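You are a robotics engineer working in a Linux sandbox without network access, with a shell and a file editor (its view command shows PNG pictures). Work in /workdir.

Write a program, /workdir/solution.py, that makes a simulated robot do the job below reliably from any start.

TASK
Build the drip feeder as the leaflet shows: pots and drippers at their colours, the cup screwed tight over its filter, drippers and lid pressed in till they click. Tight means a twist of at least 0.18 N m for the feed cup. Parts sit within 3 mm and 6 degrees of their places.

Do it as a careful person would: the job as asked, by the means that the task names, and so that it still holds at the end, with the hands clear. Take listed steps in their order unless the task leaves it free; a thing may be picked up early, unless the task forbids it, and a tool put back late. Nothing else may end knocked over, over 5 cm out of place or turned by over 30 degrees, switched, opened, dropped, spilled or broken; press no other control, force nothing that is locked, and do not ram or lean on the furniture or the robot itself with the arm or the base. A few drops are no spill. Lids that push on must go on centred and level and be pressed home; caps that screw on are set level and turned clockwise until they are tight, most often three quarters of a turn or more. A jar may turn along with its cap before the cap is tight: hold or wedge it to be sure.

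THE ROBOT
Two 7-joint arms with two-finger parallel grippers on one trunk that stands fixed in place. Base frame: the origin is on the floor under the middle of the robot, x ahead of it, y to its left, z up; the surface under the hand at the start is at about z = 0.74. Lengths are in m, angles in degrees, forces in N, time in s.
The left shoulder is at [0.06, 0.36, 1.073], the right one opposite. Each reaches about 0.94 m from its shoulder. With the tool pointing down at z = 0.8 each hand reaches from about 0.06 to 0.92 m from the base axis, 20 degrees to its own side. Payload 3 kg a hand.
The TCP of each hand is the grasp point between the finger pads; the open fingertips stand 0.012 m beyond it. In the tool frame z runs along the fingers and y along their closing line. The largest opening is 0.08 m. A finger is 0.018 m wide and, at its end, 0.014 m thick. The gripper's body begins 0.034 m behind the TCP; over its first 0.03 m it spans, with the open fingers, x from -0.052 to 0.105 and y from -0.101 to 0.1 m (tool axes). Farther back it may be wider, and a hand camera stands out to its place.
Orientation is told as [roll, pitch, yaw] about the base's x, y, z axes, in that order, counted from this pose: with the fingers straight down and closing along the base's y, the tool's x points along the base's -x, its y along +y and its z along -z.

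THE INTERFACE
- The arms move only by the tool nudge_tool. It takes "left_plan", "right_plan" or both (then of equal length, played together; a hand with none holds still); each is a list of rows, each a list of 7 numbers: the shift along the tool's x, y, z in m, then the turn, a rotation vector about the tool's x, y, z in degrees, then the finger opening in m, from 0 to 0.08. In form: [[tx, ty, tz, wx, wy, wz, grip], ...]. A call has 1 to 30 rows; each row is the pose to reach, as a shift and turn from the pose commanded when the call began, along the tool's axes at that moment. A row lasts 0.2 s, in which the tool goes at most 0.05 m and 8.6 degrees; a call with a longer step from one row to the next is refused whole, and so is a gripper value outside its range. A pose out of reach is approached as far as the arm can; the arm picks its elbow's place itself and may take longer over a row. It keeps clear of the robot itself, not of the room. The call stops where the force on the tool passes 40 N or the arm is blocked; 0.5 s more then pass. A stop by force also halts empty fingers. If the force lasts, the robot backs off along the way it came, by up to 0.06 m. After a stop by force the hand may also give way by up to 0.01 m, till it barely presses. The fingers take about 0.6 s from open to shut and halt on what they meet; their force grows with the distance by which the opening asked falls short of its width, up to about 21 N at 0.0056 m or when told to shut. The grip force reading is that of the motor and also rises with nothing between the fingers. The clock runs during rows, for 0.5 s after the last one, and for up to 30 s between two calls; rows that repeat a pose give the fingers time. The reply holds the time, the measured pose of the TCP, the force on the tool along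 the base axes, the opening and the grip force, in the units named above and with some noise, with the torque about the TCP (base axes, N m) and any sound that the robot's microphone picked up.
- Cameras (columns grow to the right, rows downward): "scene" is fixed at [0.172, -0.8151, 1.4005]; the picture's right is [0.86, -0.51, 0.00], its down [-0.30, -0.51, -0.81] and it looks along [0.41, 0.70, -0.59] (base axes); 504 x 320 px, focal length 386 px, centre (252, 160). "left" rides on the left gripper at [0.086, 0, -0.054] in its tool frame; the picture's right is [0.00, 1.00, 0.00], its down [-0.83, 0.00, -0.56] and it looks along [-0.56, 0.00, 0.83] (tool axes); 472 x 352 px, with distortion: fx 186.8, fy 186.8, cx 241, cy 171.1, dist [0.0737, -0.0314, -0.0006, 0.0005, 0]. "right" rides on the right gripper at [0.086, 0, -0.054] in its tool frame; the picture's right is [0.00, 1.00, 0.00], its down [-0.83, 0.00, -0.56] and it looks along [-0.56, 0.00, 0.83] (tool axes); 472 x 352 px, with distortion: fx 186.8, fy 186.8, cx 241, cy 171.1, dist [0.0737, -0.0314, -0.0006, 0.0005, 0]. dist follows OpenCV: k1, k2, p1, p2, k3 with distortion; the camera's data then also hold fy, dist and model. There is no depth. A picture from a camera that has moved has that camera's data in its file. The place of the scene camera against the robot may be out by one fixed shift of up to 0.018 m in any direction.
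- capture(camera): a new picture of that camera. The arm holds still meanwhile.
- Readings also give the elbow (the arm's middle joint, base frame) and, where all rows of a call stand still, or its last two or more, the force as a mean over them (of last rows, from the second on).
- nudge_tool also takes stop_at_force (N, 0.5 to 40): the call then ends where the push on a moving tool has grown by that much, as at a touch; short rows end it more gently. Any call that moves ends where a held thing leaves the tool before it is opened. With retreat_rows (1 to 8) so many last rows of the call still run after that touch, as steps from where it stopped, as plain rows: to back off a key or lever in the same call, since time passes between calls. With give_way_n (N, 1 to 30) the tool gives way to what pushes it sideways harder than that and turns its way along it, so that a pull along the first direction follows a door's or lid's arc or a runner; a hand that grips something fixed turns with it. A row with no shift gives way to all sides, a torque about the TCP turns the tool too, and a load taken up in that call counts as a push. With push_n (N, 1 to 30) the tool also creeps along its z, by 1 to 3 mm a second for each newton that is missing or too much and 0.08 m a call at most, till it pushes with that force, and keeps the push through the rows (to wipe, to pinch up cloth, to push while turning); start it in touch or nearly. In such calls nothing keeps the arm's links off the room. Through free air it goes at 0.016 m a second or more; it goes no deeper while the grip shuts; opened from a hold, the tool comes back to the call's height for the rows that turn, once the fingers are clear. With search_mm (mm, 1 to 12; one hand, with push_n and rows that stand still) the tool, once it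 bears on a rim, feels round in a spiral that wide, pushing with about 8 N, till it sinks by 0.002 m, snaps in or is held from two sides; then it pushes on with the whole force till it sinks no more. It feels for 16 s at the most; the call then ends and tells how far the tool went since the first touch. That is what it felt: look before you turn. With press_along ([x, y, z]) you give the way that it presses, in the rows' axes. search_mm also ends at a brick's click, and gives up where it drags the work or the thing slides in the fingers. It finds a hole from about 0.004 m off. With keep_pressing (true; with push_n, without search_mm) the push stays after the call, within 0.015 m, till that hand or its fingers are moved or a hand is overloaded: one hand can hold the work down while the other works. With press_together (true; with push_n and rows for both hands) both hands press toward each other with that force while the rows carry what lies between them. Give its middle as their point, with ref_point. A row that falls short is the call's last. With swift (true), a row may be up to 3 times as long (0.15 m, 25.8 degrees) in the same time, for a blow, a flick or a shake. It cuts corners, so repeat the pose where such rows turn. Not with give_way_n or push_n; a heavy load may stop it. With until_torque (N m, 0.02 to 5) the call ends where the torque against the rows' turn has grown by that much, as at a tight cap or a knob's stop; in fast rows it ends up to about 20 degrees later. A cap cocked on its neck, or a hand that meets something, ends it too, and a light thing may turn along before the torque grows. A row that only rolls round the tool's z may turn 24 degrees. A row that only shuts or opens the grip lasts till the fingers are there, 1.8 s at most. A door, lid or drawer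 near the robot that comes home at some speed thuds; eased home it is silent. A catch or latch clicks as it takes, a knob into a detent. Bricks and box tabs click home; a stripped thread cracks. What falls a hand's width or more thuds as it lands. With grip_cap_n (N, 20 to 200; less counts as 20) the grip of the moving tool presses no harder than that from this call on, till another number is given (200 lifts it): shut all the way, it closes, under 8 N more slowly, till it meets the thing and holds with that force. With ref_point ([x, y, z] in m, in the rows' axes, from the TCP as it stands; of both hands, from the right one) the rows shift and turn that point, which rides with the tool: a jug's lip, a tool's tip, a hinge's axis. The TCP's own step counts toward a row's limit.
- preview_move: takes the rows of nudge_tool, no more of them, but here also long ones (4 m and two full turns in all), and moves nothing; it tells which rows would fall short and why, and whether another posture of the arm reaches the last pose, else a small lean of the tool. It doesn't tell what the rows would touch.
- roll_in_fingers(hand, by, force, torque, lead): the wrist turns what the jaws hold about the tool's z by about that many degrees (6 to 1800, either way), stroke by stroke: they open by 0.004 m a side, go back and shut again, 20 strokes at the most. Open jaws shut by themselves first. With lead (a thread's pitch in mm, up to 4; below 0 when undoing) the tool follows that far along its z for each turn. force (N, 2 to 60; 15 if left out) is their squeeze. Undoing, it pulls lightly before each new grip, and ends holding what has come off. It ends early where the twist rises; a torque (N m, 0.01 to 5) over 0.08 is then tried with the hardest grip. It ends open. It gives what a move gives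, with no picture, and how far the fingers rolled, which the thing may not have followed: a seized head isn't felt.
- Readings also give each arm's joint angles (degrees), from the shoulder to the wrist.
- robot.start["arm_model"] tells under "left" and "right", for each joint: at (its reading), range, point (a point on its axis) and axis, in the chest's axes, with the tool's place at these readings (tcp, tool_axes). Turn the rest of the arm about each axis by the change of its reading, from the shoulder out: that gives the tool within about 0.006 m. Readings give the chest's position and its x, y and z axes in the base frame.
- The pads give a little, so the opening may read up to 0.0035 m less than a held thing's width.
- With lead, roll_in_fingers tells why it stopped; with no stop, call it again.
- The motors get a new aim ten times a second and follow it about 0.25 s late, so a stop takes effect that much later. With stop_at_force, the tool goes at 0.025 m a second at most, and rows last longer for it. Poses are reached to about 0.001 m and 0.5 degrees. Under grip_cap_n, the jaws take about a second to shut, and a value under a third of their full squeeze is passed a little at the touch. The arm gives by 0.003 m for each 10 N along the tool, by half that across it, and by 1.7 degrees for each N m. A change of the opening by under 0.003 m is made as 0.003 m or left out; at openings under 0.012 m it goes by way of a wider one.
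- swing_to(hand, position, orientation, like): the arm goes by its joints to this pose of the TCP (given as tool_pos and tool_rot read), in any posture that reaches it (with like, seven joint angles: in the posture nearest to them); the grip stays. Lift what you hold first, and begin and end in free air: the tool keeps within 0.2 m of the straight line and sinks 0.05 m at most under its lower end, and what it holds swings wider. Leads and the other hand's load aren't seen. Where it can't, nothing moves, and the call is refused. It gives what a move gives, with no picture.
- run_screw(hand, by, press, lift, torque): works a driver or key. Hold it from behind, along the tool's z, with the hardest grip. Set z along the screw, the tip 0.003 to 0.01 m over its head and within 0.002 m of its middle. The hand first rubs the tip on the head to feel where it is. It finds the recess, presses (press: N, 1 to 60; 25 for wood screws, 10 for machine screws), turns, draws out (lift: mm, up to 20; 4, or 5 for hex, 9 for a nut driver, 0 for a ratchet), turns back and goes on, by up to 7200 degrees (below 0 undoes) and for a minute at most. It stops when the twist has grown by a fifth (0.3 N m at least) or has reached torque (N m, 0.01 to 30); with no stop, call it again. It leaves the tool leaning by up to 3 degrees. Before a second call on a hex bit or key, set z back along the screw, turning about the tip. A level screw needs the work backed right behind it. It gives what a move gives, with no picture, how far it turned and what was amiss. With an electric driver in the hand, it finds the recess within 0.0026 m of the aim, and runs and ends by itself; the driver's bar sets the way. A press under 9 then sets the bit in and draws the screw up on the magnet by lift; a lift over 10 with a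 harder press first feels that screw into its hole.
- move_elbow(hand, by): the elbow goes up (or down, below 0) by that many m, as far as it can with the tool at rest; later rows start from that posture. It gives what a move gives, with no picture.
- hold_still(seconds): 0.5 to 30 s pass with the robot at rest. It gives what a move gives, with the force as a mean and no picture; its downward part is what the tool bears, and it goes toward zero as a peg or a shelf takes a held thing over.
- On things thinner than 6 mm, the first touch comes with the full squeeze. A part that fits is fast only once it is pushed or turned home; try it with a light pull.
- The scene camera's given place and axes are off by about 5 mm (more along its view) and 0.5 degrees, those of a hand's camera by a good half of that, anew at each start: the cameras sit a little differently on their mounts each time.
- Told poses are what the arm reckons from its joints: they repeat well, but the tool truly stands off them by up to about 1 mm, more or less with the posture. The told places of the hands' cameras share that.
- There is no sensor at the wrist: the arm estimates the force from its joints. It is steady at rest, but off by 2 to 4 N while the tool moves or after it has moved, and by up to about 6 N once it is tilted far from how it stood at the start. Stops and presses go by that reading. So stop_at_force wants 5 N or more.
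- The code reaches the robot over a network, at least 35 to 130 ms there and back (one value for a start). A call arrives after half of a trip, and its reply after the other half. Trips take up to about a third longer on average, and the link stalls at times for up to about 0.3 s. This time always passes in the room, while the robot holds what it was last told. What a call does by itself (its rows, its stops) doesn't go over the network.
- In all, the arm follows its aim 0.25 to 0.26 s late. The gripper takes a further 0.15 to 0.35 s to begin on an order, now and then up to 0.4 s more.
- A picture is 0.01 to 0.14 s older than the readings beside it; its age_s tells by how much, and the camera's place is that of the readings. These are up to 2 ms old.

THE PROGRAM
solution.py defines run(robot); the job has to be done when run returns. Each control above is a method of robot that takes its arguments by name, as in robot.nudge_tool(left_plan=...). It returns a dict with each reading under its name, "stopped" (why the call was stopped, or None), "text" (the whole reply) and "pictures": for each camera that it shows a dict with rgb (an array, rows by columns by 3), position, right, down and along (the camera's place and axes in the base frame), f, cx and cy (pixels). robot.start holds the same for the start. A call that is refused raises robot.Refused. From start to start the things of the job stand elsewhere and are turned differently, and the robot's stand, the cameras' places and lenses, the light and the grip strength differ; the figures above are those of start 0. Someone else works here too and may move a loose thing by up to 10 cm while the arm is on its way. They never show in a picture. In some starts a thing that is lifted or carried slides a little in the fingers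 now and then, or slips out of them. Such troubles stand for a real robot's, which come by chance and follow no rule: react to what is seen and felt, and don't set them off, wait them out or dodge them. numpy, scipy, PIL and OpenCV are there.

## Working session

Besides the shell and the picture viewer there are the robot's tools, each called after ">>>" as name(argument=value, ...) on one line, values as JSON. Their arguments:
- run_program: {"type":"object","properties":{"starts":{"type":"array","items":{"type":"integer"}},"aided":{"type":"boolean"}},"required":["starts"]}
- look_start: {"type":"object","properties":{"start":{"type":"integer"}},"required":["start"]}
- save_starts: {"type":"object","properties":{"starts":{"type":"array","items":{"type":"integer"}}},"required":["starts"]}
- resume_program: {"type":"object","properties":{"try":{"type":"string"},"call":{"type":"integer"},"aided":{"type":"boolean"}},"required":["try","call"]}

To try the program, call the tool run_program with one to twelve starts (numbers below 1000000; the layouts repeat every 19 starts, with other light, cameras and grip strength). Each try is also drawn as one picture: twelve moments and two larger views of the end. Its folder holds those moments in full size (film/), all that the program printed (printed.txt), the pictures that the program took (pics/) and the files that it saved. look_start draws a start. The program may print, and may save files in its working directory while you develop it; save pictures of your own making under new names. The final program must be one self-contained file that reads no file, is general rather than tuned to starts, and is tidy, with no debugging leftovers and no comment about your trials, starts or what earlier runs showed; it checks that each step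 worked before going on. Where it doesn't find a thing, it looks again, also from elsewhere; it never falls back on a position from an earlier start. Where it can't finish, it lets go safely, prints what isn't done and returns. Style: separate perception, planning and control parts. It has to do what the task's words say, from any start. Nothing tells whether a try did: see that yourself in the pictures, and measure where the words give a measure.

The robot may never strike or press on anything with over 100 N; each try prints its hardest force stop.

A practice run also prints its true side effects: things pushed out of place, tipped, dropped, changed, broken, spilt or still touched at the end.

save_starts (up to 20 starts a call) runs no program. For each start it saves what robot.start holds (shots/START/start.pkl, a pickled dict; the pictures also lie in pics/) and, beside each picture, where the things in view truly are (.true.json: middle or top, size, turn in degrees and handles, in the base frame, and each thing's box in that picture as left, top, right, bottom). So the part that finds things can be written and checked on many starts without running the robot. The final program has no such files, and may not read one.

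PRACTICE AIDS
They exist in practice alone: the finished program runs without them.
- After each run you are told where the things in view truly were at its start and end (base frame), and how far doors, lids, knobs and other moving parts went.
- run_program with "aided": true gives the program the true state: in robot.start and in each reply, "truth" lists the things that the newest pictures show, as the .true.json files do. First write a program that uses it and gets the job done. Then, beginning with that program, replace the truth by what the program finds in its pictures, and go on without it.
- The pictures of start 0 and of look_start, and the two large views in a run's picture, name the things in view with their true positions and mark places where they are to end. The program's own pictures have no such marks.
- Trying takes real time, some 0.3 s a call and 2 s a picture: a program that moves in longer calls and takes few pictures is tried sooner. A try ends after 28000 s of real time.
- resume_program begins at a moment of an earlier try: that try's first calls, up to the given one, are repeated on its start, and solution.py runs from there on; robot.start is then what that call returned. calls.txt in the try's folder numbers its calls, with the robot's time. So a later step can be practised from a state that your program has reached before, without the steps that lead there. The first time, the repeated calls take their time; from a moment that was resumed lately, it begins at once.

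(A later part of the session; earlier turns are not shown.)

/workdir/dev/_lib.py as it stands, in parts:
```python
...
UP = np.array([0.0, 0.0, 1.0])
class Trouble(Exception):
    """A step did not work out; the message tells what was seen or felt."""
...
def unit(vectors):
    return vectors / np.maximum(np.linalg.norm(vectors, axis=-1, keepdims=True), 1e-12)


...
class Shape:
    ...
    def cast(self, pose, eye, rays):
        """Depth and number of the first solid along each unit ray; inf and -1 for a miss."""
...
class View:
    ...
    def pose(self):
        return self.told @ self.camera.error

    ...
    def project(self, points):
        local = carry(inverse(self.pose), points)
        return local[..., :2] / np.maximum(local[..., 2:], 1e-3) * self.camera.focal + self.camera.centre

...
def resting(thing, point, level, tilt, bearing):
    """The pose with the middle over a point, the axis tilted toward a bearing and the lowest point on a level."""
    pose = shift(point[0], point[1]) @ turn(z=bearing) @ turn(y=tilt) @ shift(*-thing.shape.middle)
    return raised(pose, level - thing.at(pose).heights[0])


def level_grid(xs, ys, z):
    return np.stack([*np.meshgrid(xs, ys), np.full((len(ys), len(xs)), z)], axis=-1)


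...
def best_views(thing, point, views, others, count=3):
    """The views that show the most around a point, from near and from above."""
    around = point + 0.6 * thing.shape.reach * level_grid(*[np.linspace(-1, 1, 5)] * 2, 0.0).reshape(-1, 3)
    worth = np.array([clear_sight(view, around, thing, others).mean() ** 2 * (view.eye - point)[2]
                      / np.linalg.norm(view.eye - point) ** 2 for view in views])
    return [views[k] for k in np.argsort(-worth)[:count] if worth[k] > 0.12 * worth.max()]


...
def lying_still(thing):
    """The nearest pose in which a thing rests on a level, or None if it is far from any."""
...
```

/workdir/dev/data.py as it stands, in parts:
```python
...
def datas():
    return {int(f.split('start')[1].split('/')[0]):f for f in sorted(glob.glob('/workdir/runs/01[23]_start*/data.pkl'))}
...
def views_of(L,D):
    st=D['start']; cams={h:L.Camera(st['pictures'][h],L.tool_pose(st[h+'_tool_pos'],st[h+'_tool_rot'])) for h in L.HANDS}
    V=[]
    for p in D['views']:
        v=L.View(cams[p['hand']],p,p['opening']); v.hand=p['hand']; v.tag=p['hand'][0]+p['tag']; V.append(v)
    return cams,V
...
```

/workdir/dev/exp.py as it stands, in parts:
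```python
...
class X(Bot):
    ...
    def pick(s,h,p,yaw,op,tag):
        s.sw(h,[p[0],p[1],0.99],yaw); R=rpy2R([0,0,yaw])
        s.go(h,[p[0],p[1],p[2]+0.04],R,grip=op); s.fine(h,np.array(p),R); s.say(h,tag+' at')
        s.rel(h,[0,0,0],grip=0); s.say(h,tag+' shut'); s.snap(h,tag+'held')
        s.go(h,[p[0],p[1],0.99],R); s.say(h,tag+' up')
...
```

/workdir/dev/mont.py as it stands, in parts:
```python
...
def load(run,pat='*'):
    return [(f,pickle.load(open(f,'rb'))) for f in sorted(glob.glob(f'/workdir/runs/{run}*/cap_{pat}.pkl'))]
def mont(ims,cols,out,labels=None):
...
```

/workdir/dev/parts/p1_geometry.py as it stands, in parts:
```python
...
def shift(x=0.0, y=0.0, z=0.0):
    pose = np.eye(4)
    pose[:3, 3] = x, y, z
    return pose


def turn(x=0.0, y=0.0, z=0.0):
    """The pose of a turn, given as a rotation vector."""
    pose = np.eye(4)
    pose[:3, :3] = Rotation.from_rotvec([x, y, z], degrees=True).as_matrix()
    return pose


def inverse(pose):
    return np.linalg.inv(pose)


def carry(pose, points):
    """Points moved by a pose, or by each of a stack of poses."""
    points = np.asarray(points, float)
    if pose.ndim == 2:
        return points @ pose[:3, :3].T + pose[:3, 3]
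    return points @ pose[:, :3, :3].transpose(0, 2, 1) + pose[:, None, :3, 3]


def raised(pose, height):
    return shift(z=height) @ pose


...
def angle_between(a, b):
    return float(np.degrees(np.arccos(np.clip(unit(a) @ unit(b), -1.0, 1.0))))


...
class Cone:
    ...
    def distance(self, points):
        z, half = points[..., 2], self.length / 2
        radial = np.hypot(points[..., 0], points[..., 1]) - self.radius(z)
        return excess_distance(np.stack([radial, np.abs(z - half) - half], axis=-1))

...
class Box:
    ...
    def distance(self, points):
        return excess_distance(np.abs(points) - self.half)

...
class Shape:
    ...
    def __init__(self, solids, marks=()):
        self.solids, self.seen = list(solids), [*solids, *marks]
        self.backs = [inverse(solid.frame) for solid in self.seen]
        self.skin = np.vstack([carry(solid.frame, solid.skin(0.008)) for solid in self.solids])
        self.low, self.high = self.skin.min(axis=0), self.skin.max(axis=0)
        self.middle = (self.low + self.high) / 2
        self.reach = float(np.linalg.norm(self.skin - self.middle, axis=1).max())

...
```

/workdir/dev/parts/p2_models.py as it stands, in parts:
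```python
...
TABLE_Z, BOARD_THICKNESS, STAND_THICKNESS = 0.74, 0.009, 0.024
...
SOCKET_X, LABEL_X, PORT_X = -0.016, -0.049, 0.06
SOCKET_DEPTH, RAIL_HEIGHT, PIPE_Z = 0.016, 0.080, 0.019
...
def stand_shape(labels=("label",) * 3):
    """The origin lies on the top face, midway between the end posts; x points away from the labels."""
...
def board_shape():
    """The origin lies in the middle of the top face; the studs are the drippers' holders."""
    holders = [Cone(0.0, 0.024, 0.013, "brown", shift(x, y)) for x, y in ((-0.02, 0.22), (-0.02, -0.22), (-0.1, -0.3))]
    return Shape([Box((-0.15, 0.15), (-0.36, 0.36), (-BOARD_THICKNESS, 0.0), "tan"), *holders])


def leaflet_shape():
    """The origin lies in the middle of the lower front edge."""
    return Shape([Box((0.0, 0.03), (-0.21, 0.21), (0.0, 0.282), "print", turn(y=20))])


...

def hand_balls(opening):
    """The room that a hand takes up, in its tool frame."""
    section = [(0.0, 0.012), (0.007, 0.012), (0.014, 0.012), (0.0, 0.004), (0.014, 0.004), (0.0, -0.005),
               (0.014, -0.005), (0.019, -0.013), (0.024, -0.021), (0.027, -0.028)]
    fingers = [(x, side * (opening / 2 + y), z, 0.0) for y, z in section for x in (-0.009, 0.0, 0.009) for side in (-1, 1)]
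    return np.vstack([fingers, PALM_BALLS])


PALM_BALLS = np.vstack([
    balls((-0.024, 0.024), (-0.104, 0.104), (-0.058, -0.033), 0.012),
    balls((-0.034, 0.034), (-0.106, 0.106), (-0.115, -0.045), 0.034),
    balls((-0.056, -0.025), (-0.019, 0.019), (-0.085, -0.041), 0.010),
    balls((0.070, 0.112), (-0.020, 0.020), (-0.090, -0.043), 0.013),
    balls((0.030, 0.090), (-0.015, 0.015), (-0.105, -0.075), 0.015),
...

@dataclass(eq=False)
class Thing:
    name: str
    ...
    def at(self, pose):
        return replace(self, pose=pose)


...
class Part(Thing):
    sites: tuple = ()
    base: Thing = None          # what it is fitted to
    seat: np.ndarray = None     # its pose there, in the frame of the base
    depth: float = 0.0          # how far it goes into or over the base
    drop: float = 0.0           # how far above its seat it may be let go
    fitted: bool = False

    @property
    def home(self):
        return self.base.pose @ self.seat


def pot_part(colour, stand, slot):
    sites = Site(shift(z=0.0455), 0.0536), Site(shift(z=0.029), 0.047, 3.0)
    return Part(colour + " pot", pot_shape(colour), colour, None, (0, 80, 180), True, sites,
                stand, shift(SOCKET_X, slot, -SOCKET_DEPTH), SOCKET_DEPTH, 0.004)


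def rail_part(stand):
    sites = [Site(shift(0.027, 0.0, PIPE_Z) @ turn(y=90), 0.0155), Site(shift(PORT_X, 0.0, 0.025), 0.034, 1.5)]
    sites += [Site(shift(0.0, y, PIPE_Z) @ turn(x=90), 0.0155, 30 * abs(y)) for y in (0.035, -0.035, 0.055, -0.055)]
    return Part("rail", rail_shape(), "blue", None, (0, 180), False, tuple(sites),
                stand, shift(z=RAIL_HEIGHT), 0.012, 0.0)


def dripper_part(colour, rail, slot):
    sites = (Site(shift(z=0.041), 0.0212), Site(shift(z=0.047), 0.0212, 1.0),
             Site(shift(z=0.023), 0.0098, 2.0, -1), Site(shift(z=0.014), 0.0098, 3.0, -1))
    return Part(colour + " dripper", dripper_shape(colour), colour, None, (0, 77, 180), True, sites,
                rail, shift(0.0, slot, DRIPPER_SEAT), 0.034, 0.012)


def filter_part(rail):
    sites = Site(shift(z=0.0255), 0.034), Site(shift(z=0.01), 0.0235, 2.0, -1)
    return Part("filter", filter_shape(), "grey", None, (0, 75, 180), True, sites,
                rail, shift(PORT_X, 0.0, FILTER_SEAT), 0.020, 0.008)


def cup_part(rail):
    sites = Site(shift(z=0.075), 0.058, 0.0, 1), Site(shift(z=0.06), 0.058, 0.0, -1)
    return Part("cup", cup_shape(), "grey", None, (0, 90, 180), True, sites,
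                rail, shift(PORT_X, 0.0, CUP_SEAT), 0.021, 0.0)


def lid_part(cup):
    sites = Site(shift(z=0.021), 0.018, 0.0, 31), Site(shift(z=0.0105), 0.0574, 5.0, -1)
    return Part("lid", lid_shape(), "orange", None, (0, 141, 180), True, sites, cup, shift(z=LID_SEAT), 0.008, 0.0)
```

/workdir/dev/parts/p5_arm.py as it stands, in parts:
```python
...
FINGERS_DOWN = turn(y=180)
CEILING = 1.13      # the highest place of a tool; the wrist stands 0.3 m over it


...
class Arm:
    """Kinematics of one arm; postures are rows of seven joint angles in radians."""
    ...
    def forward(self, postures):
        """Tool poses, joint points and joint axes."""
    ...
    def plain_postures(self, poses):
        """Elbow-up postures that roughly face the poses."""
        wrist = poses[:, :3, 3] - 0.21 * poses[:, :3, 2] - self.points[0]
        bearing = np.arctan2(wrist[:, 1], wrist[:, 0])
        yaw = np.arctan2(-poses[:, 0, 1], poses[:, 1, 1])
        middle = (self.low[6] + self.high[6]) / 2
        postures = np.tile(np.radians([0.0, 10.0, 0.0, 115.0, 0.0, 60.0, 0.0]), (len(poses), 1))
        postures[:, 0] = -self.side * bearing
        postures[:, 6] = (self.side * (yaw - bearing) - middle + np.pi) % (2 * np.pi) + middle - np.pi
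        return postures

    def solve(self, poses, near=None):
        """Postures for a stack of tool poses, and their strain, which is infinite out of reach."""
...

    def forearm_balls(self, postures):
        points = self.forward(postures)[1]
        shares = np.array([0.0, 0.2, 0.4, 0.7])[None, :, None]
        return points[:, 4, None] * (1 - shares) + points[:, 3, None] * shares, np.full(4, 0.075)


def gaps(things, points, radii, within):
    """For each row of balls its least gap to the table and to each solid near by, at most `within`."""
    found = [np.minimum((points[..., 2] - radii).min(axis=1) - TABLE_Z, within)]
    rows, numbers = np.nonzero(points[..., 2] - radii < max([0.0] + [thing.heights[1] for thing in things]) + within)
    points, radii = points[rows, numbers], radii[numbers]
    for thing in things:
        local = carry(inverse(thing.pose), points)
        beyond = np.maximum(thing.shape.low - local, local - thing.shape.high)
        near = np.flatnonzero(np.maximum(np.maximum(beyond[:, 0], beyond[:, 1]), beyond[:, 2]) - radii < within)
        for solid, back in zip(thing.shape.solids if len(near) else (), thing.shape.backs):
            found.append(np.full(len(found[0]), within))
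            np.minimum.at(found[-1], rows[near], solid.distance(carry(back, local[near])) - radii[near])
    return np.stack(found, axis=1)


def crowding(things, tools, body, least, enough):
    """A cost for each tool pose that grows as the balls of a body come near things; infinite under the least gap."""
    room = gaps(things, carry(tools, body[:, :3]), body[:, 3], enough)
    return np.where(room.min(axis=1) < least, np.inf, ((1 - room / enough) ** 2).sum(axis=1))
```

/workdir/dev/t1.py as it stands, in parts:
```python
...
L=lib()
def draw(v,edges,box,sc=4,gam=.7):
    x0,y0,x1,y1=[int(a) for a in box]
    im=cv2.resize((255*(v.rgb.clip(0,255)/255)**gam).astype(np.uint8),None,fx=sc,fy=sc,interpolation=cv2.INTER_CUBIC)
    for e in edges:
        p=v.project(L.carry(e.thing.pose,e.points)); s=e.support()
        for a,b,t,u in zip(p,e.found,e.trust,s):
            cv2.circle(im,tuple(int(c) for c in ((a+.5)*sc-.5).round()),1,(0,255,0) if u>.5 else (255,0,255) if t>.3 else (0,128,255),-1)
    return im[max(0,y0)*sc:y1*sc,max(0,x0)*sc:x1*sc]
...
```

```bash
cd /workdir; python3 - <<'E'
p='/workdir/dev/parts/p2_models.py'; s=open(p).read()
a=s.index('def hand_balls'); b=s.index('PALM_BALLS = ')
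s=s[:a]+'''def finger_balls(opening):
    """Points on the outside of the fingers, in the tool frame, as balls of no size."""
    section = [(0.0, 0.012), (0.007, 0.012), (0.014, 0.012), (0.0, 0.004), (0.014, 0.004), (0.0, -0.005),
               (0.014, -0.005), (0.019, -0.013), (0.024, -0.021), (0.027, -0.028)]
    return np.array([(x, side * (opening / 2 + y), z, 0.0)
                     for y, z in section for x in (-0.009, 0.0, 0.009) for side in (-1, 1)])


'''+s[b:]
open(p,'w').write(s)

p='/workdir/dev/parts/p5_arm.py'; s=open(p).read()
a=s.index('def gaps(')
s=s[:a]+'''def gaps(things, points, radii, within):
    """For each row of balls its least gap to the table and to each solid near by, at most `within`."""
    found = [np.minimum((points[..., 2] - radii).min(axis=1) - TABLE_Z, within)]
    count, points = points.shape[1], points.reshape(-1, 3)
    radii = np.tile(radii, len(found[0]))
    lows, highs = (np.ascontiguousarray(points.T + sign * (radii + within)) for sign in (-1, 1))
    for thing in things if len(points) else ():
        skin = carry(thing.pose, thing.shape.corners)
        near = np.flatnonzero(lows[2] < skin[:, 2].max())
        for axis in 0, 1:
            near = near[(lows[axis, near] < skin[:, axis].max()) & (highs[axis, near] > skin[:, axis].min())]
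        local = carry(inverse(thing.pose), points[near])
        for solid, back in zip(thing.shape.solids if len(near) else (), thing.shape.backs):
            found.append(np.full(len(found[0]), within))
            np.minimum.at(found[-1], near // count, solid.distance(carry(back, local)) - radii[near])
    return np.stack(found, axis=1)


def crowding(things, tools, body, least, enough):
    """A cost for each tool pose that grows as the balls of a body come near things; infinite under the least gap."""
    room = gaps(things, carry(tools, body[:, :3]), body[:, 3], enough)
    return np.where(room.min(axis=1) < least, np.inf, ((1 - room / enough) ** 2).sum(axis=1))


'''
open(p,'w').write(s)
p='/workdir/dev/parts/p1_geometry.py'; s=open(p).read()
s=s.replace('''        self.middle = (self.low + self.high) / 2
''','''        self.corners = np.array(list(itertools.product(*zip(self.low, self.high))))
        self.middle = (self.low + self.high) / 2
''')
open(p,'w').write(s)
E
cat > dev/parts/p6_plan.py <<'E'
HOVER = 0.08        # how far above its work a hand arrives and leaves
SPINS = np.array([turn(z=angle) for angle in range(0, 360, 15)])
PAD_OFFSETS = (0.0, 0.002), (0.0, 0.006), (0.0035, 0.006), (-0.0035, 0.006)     # of a site from the TCP, in x and z


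@dataclass
class Grasps:
    """Ways to hold a part. Each has a row of tool poses, in the part's frame, that its roundness makes alike."""
    frames: np.ndarray
    widths: np.ndarray
    costs: np.ndarray
    fitting: np.ndarray     # whether the part can be put into its seat when held so

    def __getitem__(self, chosen):
        return Grasps(self.frames[chosen], self.widths[chosen], self.costs[chosen], self.fitting[chosen])


def all_grasps(part):
    rows = []
    for site, lean, (x, z) in itertools.product(part.sites, range(-170, 181, 10), PAD_OFFSETS):
        frames = site.frame @ SPINS @ turn(y=lean) @ FINGERS_DOWN @ shift(-x, 0.0, -z)
        for row in [frames] if part.round else frames[:, None] if x == 0 else []:
            rows.append((row, site.width, site.cost + 60 * z + 100 * abs(x), abs(lean) <= site.steepest))
    return Grasps(*map(np.array, zip(*rows)))


def single_grasp(part, held, width):
    """The grasp in which a part is held at a pose in the tool frame."""
    frames = (SPINS if part.round else SPINS[:1]) @ inverse(held)
    return Grasps(frames[None], np.array([width]), np.zeros(1), np.ones(1, bool))


@dataclass
class Stance:
    """How a hand stands at its work."""
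    hand: str
    tool: np.ndarray
    posture: np.ndarray     # of the arm while the tool hovers over that pose
    opening: float
    cost: float


class Station:
    """A part at one pose, with the cost for each hand to take or leave it there in each grasp."""

    def __init__(self, arms, part, grasps, things, drop=0.0):
        self.part, self.hands, self.tools = part, list(arms), part.pose @ grasps.frames
        self.openings, self.rises = np.zeros((2, *self.tools.shape[:2]))
        lean, roll = np.degrees([np.arccos(np.clip(-self.tools[..., 2, 2], -1, 1)), np.arcsin(np.abs(self.tools[..., 2, 1]).clip(0, 1))])
        costs = np.where((lean < 85) & (roll < 40), (lean / 35) ** 2 + (roll / 25) ** 2, np.inf)
        costs += self.fit_fingers(np.isfinite(costs), grasps.widths, things, drop)
        self.tools[..., 2, 3] += self.rises
        for height in 0.0, 0.02, 0.045:
            live = np.isfinite(costs)
            crowded = crowding([*things, part], raised(self.tools[live], height), PALM_BALLS, 0.003, 0.02)
            costs[live] += crowded if height == 0 else np.where(np.isfinite(crowded), 0.0, np.inf)

        live = np.isfinite(costs)
        self.costs, self.postures = np.full((len(arms), *live.shape), np.inf), np.zeros((len(arms), *live.shape, 7))
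        for number, arm in enumerate(arms.values() if live.any() else ()):
            self.postures[number, live], strain = arm.reach_down(self.tools[live], HOVER, things)
            self.costs[number, live] = costs[live] + strain

    def fit_fingers(self, live, widths, things, drop):
        """Chooses how far the fingers open and how far above its pose the part is let go; gives the cost."""
        best = np.full(live.shape, np.inf)
        for width, margin, rise in itertools.product(set(widths), (0.007, 0.003), np.arange(0.0, drop + 0.001, 0.004)):
            chosen, opening = live & (widths == width)[:, None], min(width + 2 * margin, 0.08)
            tools, fingers = raised(self.tools[chosen], rise), finger_balls(opening)
            costs = np.full(live.shape, np.inf)
            costs[chosen] = crowding(things, tools, fingers, 0.001, 0.008) + 80 * rise + 200 * (0.007 - margin)
            for height in 0.0, 0.012, 0.028, 0.05:
                better = costs < best
                clear = crowding([*things, self.part.at(raised(self.part.pose, rise))],
                                 raised(self.tools[better], rise + height), fingers, 0.001, 0.002)
                costs[better] += np.where(np.isfinite(clear), 0.0, np.inf)
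            better = costs < best
            best[better], self.openings[better], self.rises[better] = costs[better], opening, rise
        return best

    def stance(self, number, grasp, extra=0.0):
        costs = self.costs[number, grasp] + extra
        spin = costs.argmin()
        return Stance(self.hands[number], self.tools[grasp, spin], self.postures[number, grasp, spin],
                      self.openings[grasp, spin], costs[spin])


@dataclass
class Transfer:
    """A part is taken in a grasp and set down at a goal, which is its seat if the transfer is final."""
    cost: float
    pick: Stance = None
    grasp: Grasps = None
    goal: np.ndarray = None
    final: bool = False


def best_transfer(grasps, start, end, final):
    costs = start.costs.min(axis=2) + end.costs.min(axis=2) + np.where(grasps.fitting | (not final), grasps.costs, np.inf)
    number, grasp = np.unravel_index(costs.argmin(), costs.shape)
    return Transfer(costs[number, grasp], start.stance(number, grasp), grasps[[grasp]], end.part.pose, final)


def free_spots(part, board, things, count):
    """Roomy places on the table in front of the board, near a part."""
    points = carry(board.pose, level_grid([-0.22, -0.28], np.arange(-0.3, 0.31, 0.05), 0.02).reshape(-1, 3))
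    room = gaps(things, points[:, None], np.zeros(1), 0.2)[:, 1:]
    room = np.min([np.linalg.norm((points - thing.middle)[:, :2], axis=1) - thing.shape.reach
                   for thing in things if isinstance(thing, Part)] + [np.full(len(points), 0.2)], axis=0)
    worth, spots = np.where(room > part.shape.reach + 0.02, room, -np.inf), []
    worth = worth - 0.15 * np.linalg.norm(points - part.middle, axis=1)
    while len(spots) < count and np.isfinite(worth.max()):
        spots.append(points[worth.argmax()])
        worth[np.linalg.norm(points - spots[-1], axis=1) < 0.14] = -np.inf
    return spots


def stopovers(part, board, things):
    """Pairs of a pose in which a part may be let go on the way and the pose in which it then lies."""
    lying = part.rests[1] if part.round else None
    for spot in free_spots(part, board, things, 2):
        for bearing in range(0, 360, 45):
            if (bearing == 0 or not part.round) and part.stands:
                yield (resting(part, spot, TABLE_Z, 0, bearing),) * 2
            if lying:
                rest = resting(part, spot, TABLE_Z, lying, bearing)
                yield rest, rest
                if angle_between(part.axis, UP) > lying + 60:
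                    yield resting(part, spot, TABLE_Z, lying + 35, bearing), rest


def plan_transfer(arms, part, board, things, aside=False):
    """The next transfer of a part: to its seat, or to a stopover if that is much easier or it is to go aside."""
    grasps = all_grasps(part)
    start = Station(arms, part, grasps, things)
    best = Transfer(np.inf)
    if not aside:
        seat = Station(arms, part.at(part.home), grasps, things, part.drop)
        best = best_transfer(grasps, start, seat, True)
    if best.cost < 14:
        return best
    for release, rest in stopovers(part, board, things):
        stop = Station(arms, part.at(release), grasps, things)
        first = best_transfer(grasps, start, stop, False)
        if first.cost < best.cost and not aside:
            stop = stop if rest is release else Station(arms, part.at(rest), grasps, things)
            first.cost += min(best_transfer(grasps, stop, seat, True).cost, 60 + angle_between(rest[:3, 2], UP)) - 2
        best = min(best, first, key=lambda transfer: transfer.cost)
    return best
E
python3 - <<'E'
p='/workdir/dev/parts/p5_arm.py'; s=open(p).read()
s=s.replace('''    def forearm_balls(self, postures):
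        points = self.forward(postures)[1]
        shares = np.array([0.0, 0.2, 0.4, 0.7])[None, :, None]
        return points[:, 4, None] * (1 - shares) + points[:, 3, None] * shares, np.full(4, 0.075)
''','''    def forearm_gaps(self, postures, things):
        points = self.forward(postures)[1]
        shares = np.array([0.0, 0.2, 0.4, 0.7])[None, :, None]
        centres = points[:, 4, None] * (1 - shares) + points[:, 3, None] * shares
        return gaps(things, centres, np.full(4, 0.075), 0.05).min(axis=1)

    def reach_down(self, poses, height, things):
        """Postures at a height over tool poses from which the tool can go down to them, and the strain of that."""
        postures, strain = self.solve(raised(poses, height))
        live = np.flatnonzero(np.isfinite(strain))
        if len(live):
            lower, more = self.solve(poses[live], postures[live])
            smooth = np.abs(lower - postures[live]).max(axis=1) < 0.6
            strain[live] = np.where(smooth & (self.forearm_gaps(lower, things) > 0.015), (strain[live] + more) / 2, np.inf)
        return postures, strain
''')
open(p,'w').write(s)
p='/workdir/dev/parts/p2_models.py'; s=open(p).read()
s=s.replace('''    fitted: bool = False
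''','''    stands: bool = True         # whether it stays upright on the table
    fitted: bool = False
''').replace("DRIPPER_SEAT), 0.034, 0.012)","DRIPPER_SEAT), 0.034, 0.012, False)")
open(p,'w').write(s)
E
cat > dev/t7.py <<'E'
from t3 import *
F=pickle.load(open('found.pkl','rb'))
def scene(s):
    D=get(s); arms={h:L.Arm(D['start'],h) for h in L.HANDS}; f=F[s]
    st=L.Thing('stand',L.stand_shape(L.COLOURS),'mahogany',f['stand']); b=L.Thing('board',L.board_shape(),None,f['board']); lf=L.Thing('leaflet',L.leaflet_shape(),None,f['leaflet'])
    rail=L.rail_part(st); cup=L.cup_part(rail)
    P=[L.pot_part(c,st,y) for c,y in zip(L.COLOURS,L.SLOTS)]+[rail]+[L.dripper_part(c,rail,y) for c,y in zip(L.COLOURS,L.SLOTS)]+[L.filter_part(rail),cup,L.lid_part(cup)]
    for p in P:
        k=[n for n in f if all(w in n for w in p.name.split()) and (p.name!='cup' or 'lid' not in n)]
        p.pose=f[k[0]] if k else L.shift(.517,.37,.74)
    return arms,[st,b,lf],P
def desc(t):
    z=t.pick.tool; g=t.grasp.frames[0,0]
    return f"{t.pick.hand[0]} c{t.cost:.1f}/{t.pick.cost:.1f} tilt{L.angle_between(z[:3,2],-L.UP):.0f} lean{L.angle_between(g[:3,2],-L.UP):.0f} w{t.grasp.widths[0]*1e3:.0f}/{t.pick.opening*1e3:.0f}"+('' if t.final else f' STAGE{L.angle_between(t.goal[:3,2],L.UP):.0f}')
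if __name__=='__main__':
  for s in [int(a) for a in sys.argv[1:]] or datas():
    arms,fixed,P=scene(s); print('--',s,s%19)
    for p in P:
        for k in range(4):
            t0=time.time(); t=L.plan_transfer(arms,p,fixed[1],fixed+[q for q in P if q is not p])
            print(f'  {p.name} @{L.angle_between(p.axis,L.UP):.0f}',desc(t) if np.isfinite(t.cost) else 'NONE',f'{time.time()-t0:.1f}s',flush=True)
            if t.final or not np.isfinite(t.cost): break
            p.pose=t.goal; p.pose=L.lying_still(p) if L.lying_still(p) is not None else L.resting(p,p.middle,L.TABLE_Z,p.rests[1],np.degrees(np.arctan2(p.axis[1],p.axis[0])))
        p.pose=p.home
E
cd dev; export OMP_NUM_THREADS=1 OPENBLAS_NUM_THREADS=1; python3 -c "
import pickle;print(list(pickle.load(open('found.pkl','rb'))))"; python3 t7.py 19
```

```text
[22, 19, 23, 24, 25, 28, 30, 32, 33, 35, 37]
-- 19 0
  red pot @0 r c1.5/0.6 tilt10 lean10 w54/68 1.5s
  green pot @0 l c1.0/0.3 tilt0 lean0 w54/68 1.7s
  yellow pot @80 l c4.7/1.2 tilt30 lean50 w54/68 1.2s
  rail @0 r c0.1/0.0 tilt0 lean0 w16/30 0.8s
  red dripper @77 l c4.7/2.1 tilt27 lean50 w21/35 2.3s
  green dripper @77 r c5.5/2.0 tilt27 lean50 w21/35 2.3s
  yellow dripper @77 NONE 3.6s
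  filter @0 l c0.3/0.0 tilt0 lean0 w34/48 1.5s
  cup @0 r c0.1/0.0 tilt0 lean0 w58/72 1.2s
  lid @0 l c0.6/0.1 tilt10 lean10 w18/32 0.9s
```

```bash
cd /workdir/dev; export OMP_NUM_THREADS=1 OPENBLAS_NUM_THREADS=1; (python3 t7.py 22 23 24 25 28 > /tmp/a.out &  python3 t7.py 30 32 33 35 37 > /tmp/b.out; wait); cat /tmp/a.out /tmp/b.out | awk '/^--/ || /NONE|STAGE/ || /c([3-9]|[1-9][0-9])\./'
```

```text
-- 22 3
  red dripper @77 l c4.1/1.3 tilt27 lean50 w21/35 2.3s
  green dripper @77 r c3.9/1.9 tilt37 lean40 w21/35 2.0s
  yellow dripper @77 r c7.7/0.9 tilt7 lean70 w21/35 2.3s
  cup @0 r c58.1/0.0 tilt0 lean0 w58/72 STAGE0 4.3s
  cup @0 r c58.1/0.0 tilt0 lean0 w58/72 STAGE0 4.1s
  cup @0 r c58.1/0.0 tilt0 lean0 w58/72 STAGE0 4.3s
  cup @0 r c58.1/0.0 tilt0 lean0 w58/72 STAGE0 4.1s
-- 23 4
  yellow pot @0 l c4.7/1.2 tilt30 lean30 w54/68 1.4s
  rail @0 r c5.5/3.4 tilt18 lean18 w16/30 0.7s
  red dripper @77 l c11.6/4.5 tilt3 lean80 w21/35 2.2s
  green dripper @77 r c6.9/2.6 tilt33 lean110 w21/35 STAGE77 3.3s
  green dripper @77 l c3.6/1.7 tilt37 lean40 w21/35 2.1s
  yellow dripper @77 NONE 3.5s
  cup @0 r c58.1/0.0 tilt0 lean0 w58/72 STAGE0 4.3s
  cup @0 r c58.1/0.0 tilt0 lean0 w58/72 STAGE0 4.8s
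  cup @0 r c58.1/0.0 tilt0 lean0 w58/72 STAGE0 4.7s
  cup @0 r c58.1/0.0 tilt0 lean0 w58/72 STAGE0 4.8s
-- 24 5
  red dripper @77 l c7.6/0.5 tilt3 lean80 w21/35 2.6s
  green dripper @77 r c5.8/2.5 tilt15 lean80 w21/27 STAGE77 4.0s
  green dripper @77 l c3.7/1.7 tilt37 lean40 w21/35 2.5s
  lid @0 l c4.1/2.5 tilt30 lean30 w18/32 1.0s
-- 25 6
  yellow pot @80 l c6.1/1.8 tilt24 lean60 w54/68 1.3s
  red dripper @77 l c5.4/0.7 tilt3 lean80 w10/24 STAGE77 4.0s
  red dripper @77 r c3.6/1.8 tilt37 lean40 w21/35 2.3s
  green dripper @180 r c6.2/0.8 tilt30 lean150 w10/24 STAGE112 9.1s
  green dripper @77 l c3.8/1.8 tilt37 lean40 w21/35 2.3s
  yellow dripper @77 r c3.5/1.2 tilt13 lean90 w21/35 STAGE77 3.9s
  yellow dripper @77 l c3.5/1.7 tilt37 lean40 w21/35 2.5s
  cup @0 r c-1.6/0.0 tilt0 lean0 w58/72 STAGE0 5.0s
-- 28 9
  red dripper @77 l c6.1/1.4 tilt17 lean60 w21/35 2.7s
  green dripper @97 NONE 3.8s
-- 30 11
  red pot @80 l c4.5/1.5 tilt30 lean50 w54/68 1.3s
  yellow pot @80 r c6.6/1.2 tilt30 lean50 w54/68 1.2s
  red dripper @77 NONE 3.6s
  green dripper @77 r c4.2/1.3 tilt27 lean50 w21/35 2.2s
-- 32 13
  red pot @80 l c4.2/1.2 tilt30 lean50 w54/68 1.2s
  rail @0 l c5.6/2.9 tilt20 lean20 w16/30 0.7s
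  green dripper @99 r c10.4/3.5 tilt29 lean70 w21/27 2.1s
  yellow dripper @77 NONE 3.3s
-- 33 14
  red dripper @77 l c7.2/2.3 tilt7 lean70 w10/16 STAGE77 3.5s
  red dripper @77 l c3.4/1.7 tilt37 lean40 w21/35 2.3s
  green dripper @77 r c6.0/3.4 tilt37 lean40 w21/27 2.1s
  cup @90 r c3.2/2.5 tilt50 lean40 w58/72 STAGE0 4.1s
-- 35 16
  green pot @80 r c4.6/2.9 tilt50 lean30 w54/68 1.4s
  green dripper @77 r c6.2/1.1 tilt17 lean60 w21/35 2.3s
  yellow dripper @77 r c7.1/2.4 tilt3 lean80 w10/24 STAGE77 3.6s
  yellow dripper @77 l c3.4/1.7 tilt37 lean40 w21/35 2.3s
-- 37 18
  red dripper @77 l c4.1/1.6 tilt27 lean50 w21/35 2.5s
  green dripper @77 NONE 3.7s
  yellow dripper @77 NONE 4.0s
```

```bash
cd /workdir/dev; export OMP_NUM_THREADS=1 OPENBLAS_NUM_THREADS=1; cat > t8.py <<'E'
from t7 import *
def top(things,c,r=0.06,n=300):
    xs=np.linspace(-r,r,n); g=L.level_grid(c[0]+xs,c[1]+xs,0.76).reshape(-1,3); eye=np.array([c[0],c[1],30.]); rays=L.unit(g-eye)
    im=np.zeros((n*n,3)); best=np.full(n*n,np.inf)
    col={'red':(255,0,0),'green':(0,200,0),'yellow':(230,230,0),'black':(30,30,30),'brown':(120,70,20),'tan':(200,170,120),'mahogany':(150,60,30),'blue':(0,0,255),'orange':(255,140,0)}
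    for t in things:
        d,k=t.shape.cast(t.pose,eye,rays); m=d<best; best[m]=d[m]
        im[m]=np.array([col.get(s.paint,(160,160,160)) for s in t.shape.seen])[k[m]]
    return im.reshape(n,n,3).astype(np.uint8)
if __name__=='__main__':
  ims=[];pics=[]
  for s,n in((19,'yellow'),(23,'yellow'),(28,'green'),(30,'red'),(32,'yellow'),(37,'green'),(37,'yellow')):
    arms,fixed,P=scene(s); p=[q for q in P if q.name==n+' dripper'][0]
    ims.append(top(fixed+P,p.middle,n=260))
    D=get(s); cams,V=views_of(L,D); v=L.best_views(p,p.middle,V,fixed)[0]
    pics.append(cv2.resize(draw(v,[],(*(v.project(p.middle)-40),*(v.project(p.middle)+40)),3),(260,260)))
  mont(ims+pics,7,'../view/m.png')
E
python3 t8.py
```

```text
(no output)
```

View /workdir/view/m.png

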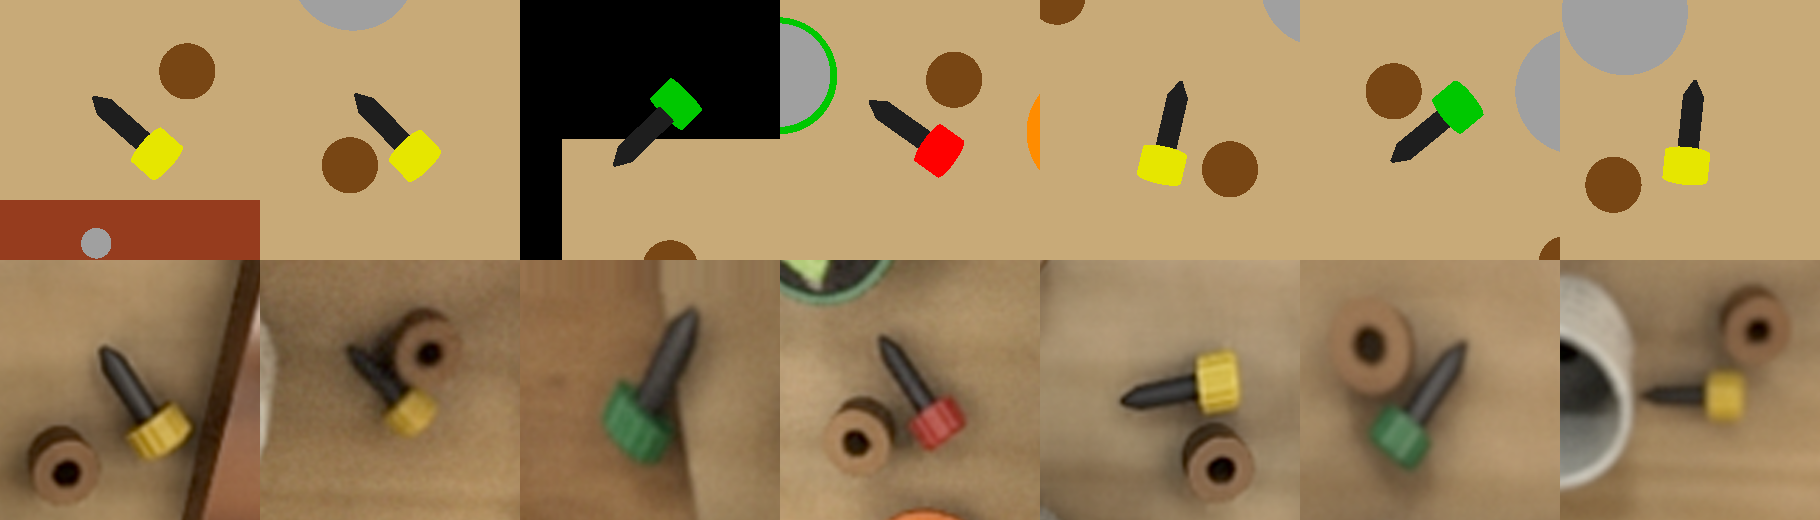

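```bash
cd /workdir; python3 - <<'E'
p='/workdir/dev/parts/p2_models.py'; s=open(p).read()
a=s.index('@dataclass\nclass Site'); b=s.index('@dataclass(eq=False)\nclass Part')
s=s[:a]+'''@dataclass
class Site:
    """A place on a part that the pads can close on, along y of its frame; the tool may lean about that line."""
    frame: np.ndarray
    width: float
    cost: float = 0.0
    steepest: float = 180.0     # the largest lean with which the part can be fitted
    leans: range = range(-170, 181, 10)


'''+s[b:]
s=s.replace('''    sites = (Site(shift(z=0.041), 0.0212), Site(shift(z=0.047), 0.0212, 1.0),
             Site(shift(z=0.023), 0.0098, 2.0, -1), Site(shift(z=0.014), 0.0098, 3.0, -1))
''','''    sites = (Site(shift(z=0.041), 0.0212), Site(shift(z=0.047), 0.0212, 1.0), Site(shift(z=0.023), 0.0098, 2.0, -1),
             Site(shift(0.012, 0.0, 0.041) @ turn(x=90), 0.0132, 4.0, -1, range(90, 91)))
''')
s=s.replace('''    sites = [Site(shift(0.027, 0.0, PIPE_Z) @ turn(y=90), 0.0155), Site(shift(PORT_X, 0.0, 0.025), 0.034, 1.5)]
    sites += [Site(shift(0.0, y, PIPE_Z) @ turn(x=90), 0.0155, 30 * abs(y)) for y in (0.035, -0.035, 0.055, -0.055)]
''','''    sites = [Site(shift(0.027, 0.0, PIPE_Z) @ turn(z=yaw), 0.0155) for yaw in (0, 180)]
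    sites += [Site(shift(PORT_X, 0.0, 0.025) @ turn(z=yaw), 0.034, 1.5) for yaw in range(0, 360, 45)]
    sites += [Site(shift(0.0, y, PIPE_Z) @ turn(y=roll) @ turn(z=yaw), 0.0155, 30 * abs(y))
              for y in (0.035, -0.035, 0.055, -0.055) for roll in range(-30, 31, 15) for yaw in (90, -90)]
''')
open(p,'w').write(s)

p='/workdir/dev/parts/p5_arm.py'; s=open(p).read()
a=s.index('    def reach_down'); b=s.index('def gaps(')
s=s[:a]+'''    def drawn_in(self, poses):
        """Tool poses moved toward the shoulder as far as they lie beyond easy reach."""
        outward = poses[:, :3, 3] - WRIST * poses[:, :3, 2] - self.points[0]
        moved = poses.copy()
        moved[:, :2, 3] -= unit(outward[:, :2]) * np.maximum(np.linalg.norm(outward, axis=1, keepdims=True) - 0.785, 0.0)
        return moved

    def reach_down(self, poses, things):
        """Poses and postures that hover over tool poses, and the strain of going down from there."""
        hovers = self.drawn_in(raised(poses, HOVER))
        postures, strain = self.solve(hovers)
        live = np.flatnonzero(np.isfinite(strain))
        for height in (STROKE, 0.0) if len(live) else ():
            lower, more = self.solve(raised(poses[live], height), postures[live])
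            smooth = (np.abs(lower - postures[live]).max(axis=1) < 0.6) & (self.forearm_gaps(lower, things) > 0.015)
            strain[live] += np.where(smooth, more, np.inf)
        return hovers, postures, strain / 3


'''+s[b:]
s=s.replace('''CEILING = 1.13      # the highest place of a tool; the wrist stands 0.3 m over it
''','''WRIST = 0.21        # how far the wrist lies behind the TCP
CEILING = 1.13      # the highest place of a tool, for a shelf hangs over the table
HOVER = 0.085       # how far above its work a hand arrives and leaves
STROKE = 0.04       # the last part of that way, which is straight down
''').replace("- 0.21 * poses","- WRIST * poses")
open(p,'w').write(s)
E
cat > dev/parts/p6_plan.py <<'E'
SPINS = np.array([turn(z=angle) for angle in range(0, 360, 15)])
PAD_OFFSETS = (0.0, 0.002), (0.0, 0.006), (0.0, 0.008), (0.0035, 0.006), (-0.0035, 0.006)   # of a site, in tool x and z


@dataclass
class Grasps:
    """Ways to hold a part. Each has a row of tool poses, in the part's frame, that its roundness makes alike."""
    frames: np.ndarray
    widths: np.ndarray
    costs: np.ndarray
    fitting: np.ndarray     # whether the part can be put into its seat when held so

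    def __getitem__(self, chosen):
        return Grasps(self.frames[chosen], self.widths[chosen], self.costs[chosen], self.fitting[chosen])


def all_grasps(part):
    spins = SPINS if part.round else SPINS[:1]
    rows = [(spins @ site.frame @ turn(y=lean) @ FINGERS_DOWN @ shift(-x, 0.0, -z), site.width,
             site.cost + (z / 0.008) ** 3 + 100 * abs(x), abs(lean) <= site.steepest)
            for site in part.sites for lean in site.leans for x, z in PAD_OFFSETS]
    return Grasps(*map(np.array, zip(*rows)))


def single_grasp(part, held, width):
    """The grasp in which a part has a given pose in the tool frame."""
    frames = (SPINS if part.round else SPINS[:1]) @ inverse(held)
    return Grasps(frames[None], np.array([width]), np.zeros(1), np.ones(1, bool))


def turns_between(poses, pose):
    """The angle from each of a stack of poses to one pose."""
    return np.degrees(np.arccos(np.clip(((poses[..., :3, :3] * pose[:3, :3]).sum(axis=(-1, -2)) - 1) / 2, -1, 1)))


@dataclass
class Stance:
    """How a hand stands at its work."""
    hand: str
    cost: float
    tool: np.ndarray
    opening: float
    rise: float             # how far above its pose the part is let go
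    hover: np.ndarray
    posture: np.ndarray     # of the arm as it hovers


class Station:
    """A part at one pose, with the cost for each hand to take or leave it there in each grasp."""

    def __init__(self, arms, part, grasps, things, drop=0.0):
        self.part, self.hands, self.tools = part, list(arms), part.pose @ grasps.frames
        self.openings, self.rises = np.zeros((2, *self.tools.shape[:2]))
        upward = self.tools[..., 2, :3].clip(-1, 1)
        lean, roll = np.degrees(np.arccos(-upward[..., 2])), np.degrees(np.arcsin(np.abs(upward[..., 1])))
        costs = np.where((lean < 85) & (roll < 40), (lean / 35) ** 2 + (roll / 25) ** 2, np.inf)
        for tool in part.failures:
            costs += 6 * (turns_between(self.tools, tool) < 14) * (np.abs(self.tools - tool)[..., :3, 3].max(-1) < 0.008)
        costs += self.fit_fingers(np.isfinite(costs), grasps.widths, things, drop)
        self.tools[..., 2, 3] += self.rises
        for height in 0.0, STROKE / 2, STROKE:
            live = np.isfinite(costs)
            crowded = crowding([*things, part], raised(self.tools[live], height), PALM_BALLS, 0.003, 0.02)
            costs[live] += crowded if height == 0 else np.where(np.isfinite(crowded), 0.0, np.inf)

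        live, shape = np.isfinite(costs), (len(arms), *costs.shape)
        self.costs, self.hovers, self.postures = np.full(shape, np.inf), np.zeros((*shape, 4, 4)), np.zeros((*shape, 7))
        for number, arm in enumerate(arms.values() if live.any() else ()):
            self.hovers[number, live], self.postures[number, live], strain = arm.reach_down(self.tools[live], things)
            self.costs[number, live] = costs[live] + strain

    def fit_fingers(self, live, widths, things, drop):
        """Chooses how far the fingers open and how far above its pose the part is let go; gives the cost."""
        best = np.full(live.shape, np.inf)
        for width, margin, rise in itertools.product(set(widths), (0.007, 0.003), np.arange(0.0, drop + 0.001, 0.004)):
            chosen, opening = live & (widths == width)[:, None], min(width + 2 * margin, 0.08)
            fingers, costs = finger_balls(opening), np.full(live.shape, np.inf)
            costs[chosen] = crowding(things, raised(self.tools[chosen], rise), fingers, 0.001, 0.008)
            costs += 80 * rise + 200 * (0.007 - margin)
            for height in 0.0, 0.012, 0.026, STROKE:
                better = costs < best
                clear = crowding([*things, self.part.at(raised(self.part.pose, rise))],
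                                 raised(self.tools[better], rise + height), fingers, 0.001, 0.002)
                costs[better] += np.where(np.isfinite(clear), 0.0, np.inf)
            better = costs < best
            best[better], self.openings[better], self.rises[better] = costs[better], opening, rise
        return best

    def stance(self, number=0, grasp=0, near=None):
        """The best stance of a hand in a grasp; with `near`, one that the tool reaches from there with little turn."""
        costs = self.costs[number, grasp]
        if near is not None:
            turns = turns_between(self.tools[grasp], near)
            costs = np.where(turns < 35, costs + turns / 10, np.inf)
        best = grasp, costs.argmin()
        return Stance(self.hands[number], costs.min(), self.tools[best], self.openings[best], self.rises[best],
                      self.hovers[number][best], self.postures[number][best])


@dataclass
class Transfer:
    """A part is taken in a grasp and set down at a goal, which is its seat if the transfer is final."""
    cost: float
    pick: Stance = None
    grasp: Grasps = None
    goal: np.ndarray = None
    final: bool = False


def best_transfer(grasps, start, end, final):
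    usable = grasps.fitting | (not final)
    costs = start.costs.min(axis=2) + end.costs.min(axis=2) + np.where(usable, grasps.costs, np.inf)
    number, grasp = np.unravel_index(costs.argmin(), costs.shape)
    return Transfer(costs[number, grasp], start.stance(number, grasp), grasps[[grasp]], end.part.pose, final)


def free_spots(part, board, things, count):
    """Roomy places on the table in front of the board, near a part."""
    points = carry(board.pose, level_grid([-0.22, -0.28], np.arange(-0.3, 0.31, 0.05), 0.0).reshape(-1, 3))
    room = np.min([np.linalg.norm((points - thing.middle)[:, :2], axis=1) - thing.shape.reach
                   for thing in things if isinstance(thing, Part)] + [np.full(len(points), 0.2)], axis=0)
    worth = np.where(room > min(part.shape.reach, 0.06) + 0.02, room, -np.inf)
    worth, spots = worth - 0.15 * np.linalg.norm(points - part.middle, axis=1), []
    while len(spots) < count and np.isfinite(worth.max()):
        spots.append(points[worth.argmax()])
        worth[np.linalg.norm(points - spots[-1], axis=1) < 0.14] = -np.inf
    return spots


def stopovers(part, board, things):
    """Pairs of a pose in which a part may be let go on the table and the pose in which it then lies."""
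    for spot, bearing in itertools.product(free_spots(part, board, things, 2), range(0, 360, 45)):
        if part.stands and (bearing == 0 or not part.round):
            yield (resting(part, spot, TABLE_Z, 0, bearing),) * 2
        if part.round:
            rest = resting(part, spot, TABLE_Z, part.rests[1], bearing)
            yield rest, rest
            if angle_between(part.axis, UP) > part.rests[1] + 60:
                yield resting(part, spot, TABLE_Z, part.rests[1] + 30, bearing), rest


def plan_transfer(arms, part, board, things, aside=False):
    """The next transfer of a part: to its seat, or to a stopover if that is much easier or it is to go aside."""
    grasps = all_grasps(part)
    start, seat = Station(arms, part, grasps, things), Station(arms, part.at(part.home), grasps, things, part.drop)
    best = Transfer(np.inf) if aside else best_transfer(grasps, start, seat, True)
    if best.cost < 7 or not np.isfinite(start.costs).any():
        return best
    for release, rest in stopovers(part, board, things):
        stop = Station(arms, part.at(release), grasps, things)
        first = best_transfer(grasps, start, stop, False)
        if first.cost < best.cost and not aside:
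            stop = stop if rest is release else Station(arms, part.at(rest), grasps, things)
            first.cost += min(best_transfer(grasps, stop, seat, True).cost, 60 + angle_between(rest[:3, 2], UP))
        best = min(best, first, key=lambda transfer: transfer.cost)
    return best


def plan_route(arm, start, goal, body, things):
    """Postures that lead from one posture to another with a body kept clear: straight, or else higher and nearer."""
    ends, routes = np.array([start, goal]), []
    tools = arm.forward(ends)[0]
    rooms = gaps(things, carry(tools, body[:, :3]), body[:, 3], 0.04).min(axis=1)
    for height, farthest in [(0.0, 1.0), *itertools.product((0.92, 0.97, 1.02, 1.07, 1.11), (1.0, 0.62, 0.5))]:
        lifted = tools.copy()
        lifted[:, 2, 3], lifted[:, 0, 3] = np.maximum(tools[:, 2, 3], height), np.minimum(tools[:, 0, 3], farthest)
        needed = np.linalg.norm((lifted - tools)[:, :3, 3], axis=1) > 0.01
        vias, strain = arm.solve(arm.drawn_in(lifted), ends)
        if np.isfinite(strain[needed]).all():
            corners = np.array([start, *vias[needed], goal])
            postures = np.vstack([np.linspace(a, b, 6 + int(12 * np.abs(b - a).max()))
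                                  for a, b in itertools.pairwise(corners)])
            way = arm.forward(postures)[0]
            room = np.minimum(gaps(things, carry(way, body[:, :3]), body[:, 3], 0.04).min(axis=1),
                              arm.forearm_gaps(postures, things))
            room = np.minimum(room, CEILING + 0.07 - way[:, 2, 3])
            away = np.linalg.norm(way[:, None, :3, 3] - tools[:, :3, 3], axis=2)
            lack = np.maximum(np.minimum((0.8 * rooms + 0.3 * away).min(axis=1), 0.04) - room, 0.0).max()
            length = np.linalg.norm(np.diff(way[:, :3, 3], axis=0), axis=1).sum()
            routes.append((100 * lack + length + 0.05 * needed.sum(), room.min(), corners))
            if lack == 0 and not needed.any():
                break
    _, room, corners = min(routes, key=lambda route: route[0])
    if room < min(0.005, rooms.min() - 0.002):
        raise Trouble("no clear way was found for the arm")
    return np.vstack([np.linspace(a, b, 2 + int(np.abs(b - a)[:6].max() / 0.9))[1:] for a, b in itertools.pairwise(corners)])


def plan_viewpoint(arm, camera, target, yaw, slant, distance, things):
    """A tool pose and posture from which a hand's camera looks down at a target, past its fingers; None if there is none."""
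    offsets = np.array(list(itertools.product((0, 15, -15, 30, -30, 50, -50), (0, 8, 16, 24, 32), (0.0, 0.05))))
    tools = []
    for more_yaw, more_slant, farther in offsets:
        tool = turn(z=yaw + more_yaw) @ turn(y=22 - slant - more_slant) @ FINGERS_DOWN
        aim = carry(tool @ camera.mount @ turn(x=12), (0.0, 0.0, distance + farther))
        tools.append(shift(*(target - aim)) @ tool)
    tools = np.array(tools)
    postures, costs = arm.solve(tools)
    costs += np.abs(offsets) @ (1 / 30, 1 / 10, 20) + np.where(tools[:, 2, 3] < CEILING, 0.0, np.inf)
    costs += crowding(things, tools, np.vstack([finger_balls(0.08), PALM_BALLS]), 0.03, 0.04)
    return (tools[costs.argmin()], postures[costs.argmin()]) if np.isfinite(costs.min()) else None


E
python3 - <<'E'
p='/workdir/dev/parts/p2_models.py'; s=open(p).read()
s=s.replace('''    fitted: bool = False
''','''    fitted: bool = False
    failures: tuple = ()        # tool poses at which it could not be taken
''')
open(p,'w').write(s)
E
cd dev; export OMP_NUM_THREADS=1 OPENBLAS_NUM_THREADS=1; (python3 t7.py 19 22 23 24 25  > /tmp/a.out &  python3 t7.py 28 30 32 33 35 37 > /tmp/b.out; wait); cat /tmp/a.out /tmp/b.out | awk '/^--/ || /NONE|STAGE/ || /c([5-9]|[1-9][0-9])\./'
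```

```text
-- 19 0
  green dripper @77 r c5.6/2.0 tilt27 lean50 w21/35 2.2s
  yellow dripper @77 r c11.3/2.4 tilt13 lean90 w13/27 STAGE77 4.7s
-- 22 3
  yellow dripper @77 r c5.7/0.4 tilt3 lean80 w21/35 STAGE77 4.4s
-- 23 4
  rail @0 r c5.5/3.4 tilt18 lean18 w16/30 1.6s
  red dripper @77 l c5.7/1.2 tilt13 lean90 w21/35 STAGE77 4.7s
  green dripper @77 r c9.0/2.6 tilt33 lean110 w21/35 STAGE77 4.7s
  yellow dripper @77 NONE 2.8s
-- 24 5
  red dripper @77 l c4.7/0.5 tilt3 lean80 w21/35 STAGE77 4.7s
  green dripper @77 r c6.9/1.2 tilt15 lean80 w21/35 STAGE77 4.8s
-- 25 6
  yellow pot @80 l c6.2/1.8 tilt24 lean60 w54/68 1.6s
  red dripper @77 l c7.4/0.3 tilt3 lean80 w10/24 STAGE77 4.8s
  green dripper @180 r c8.7/0.8 tilt30 lean150 w10/24 STAGE107 10.6s
  yellow dripper @77 r c5.6/1.2 tilt13 lean90 w21/35 STAGE77 5.0s
  cup @0 r c0.2/0.0 tilt0 lean0 w58/72 STAGE0 8.1s
-- 28 9
  red dripper @77 l c6.2/1.4 tilt17 lean60 w21/35 2.3s
  green dripper @97 r c9.2/1.7 tilt18 lean90 w10/24 STAGE77 4.4s
-- 30 11
  yellow pot @80 r c6.6/4.1 tilt60 lean20 w54/68 1.5s
  red dripper @77 l c9.0/0.4 tilt13 lean90 w13/27 STAGE77 4.5s
-- 32 13
  rail @0 l c5.3/2.5 tilt20 lean20 w16/30 1.6s
  green dripper @99 r c7.2/1.5 tilt19 lean80 w21/35 STAGE77 4.6s
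  yellow dripper @77 r c10.6/2.2 tilt32 lean90 w13/27 STAGE77 5.0s
-- 33 14
  red dripper @77 l c8.8/1.9 tilt7 lean70 w10/16 STAGE77 4.7s
  green dripper @77 r c6.1/3.4 tilt37 lean40 w21/27 2.2s
  cup @90 r c4.5/2.5 tilt50 lean40 w58/72 STAGE0 6.9s
-- 35 16
  green dripper @77 r c6.3/1.1 tilt17 lean60 w21/35 2.3s
  yellow dripper @77 r c9.3/2.4 tilt3 lean80 w10/24 STAGE77 4.6s
-- 37 18
  green dripper @77 l c9.7/3.5 tilt20 lean90 w21/27 STAGE77 4.7s
  yellow dripper @77 r c9.8/1.4 tilt32 lean90 w13/27 STAGE77 4.8s
```

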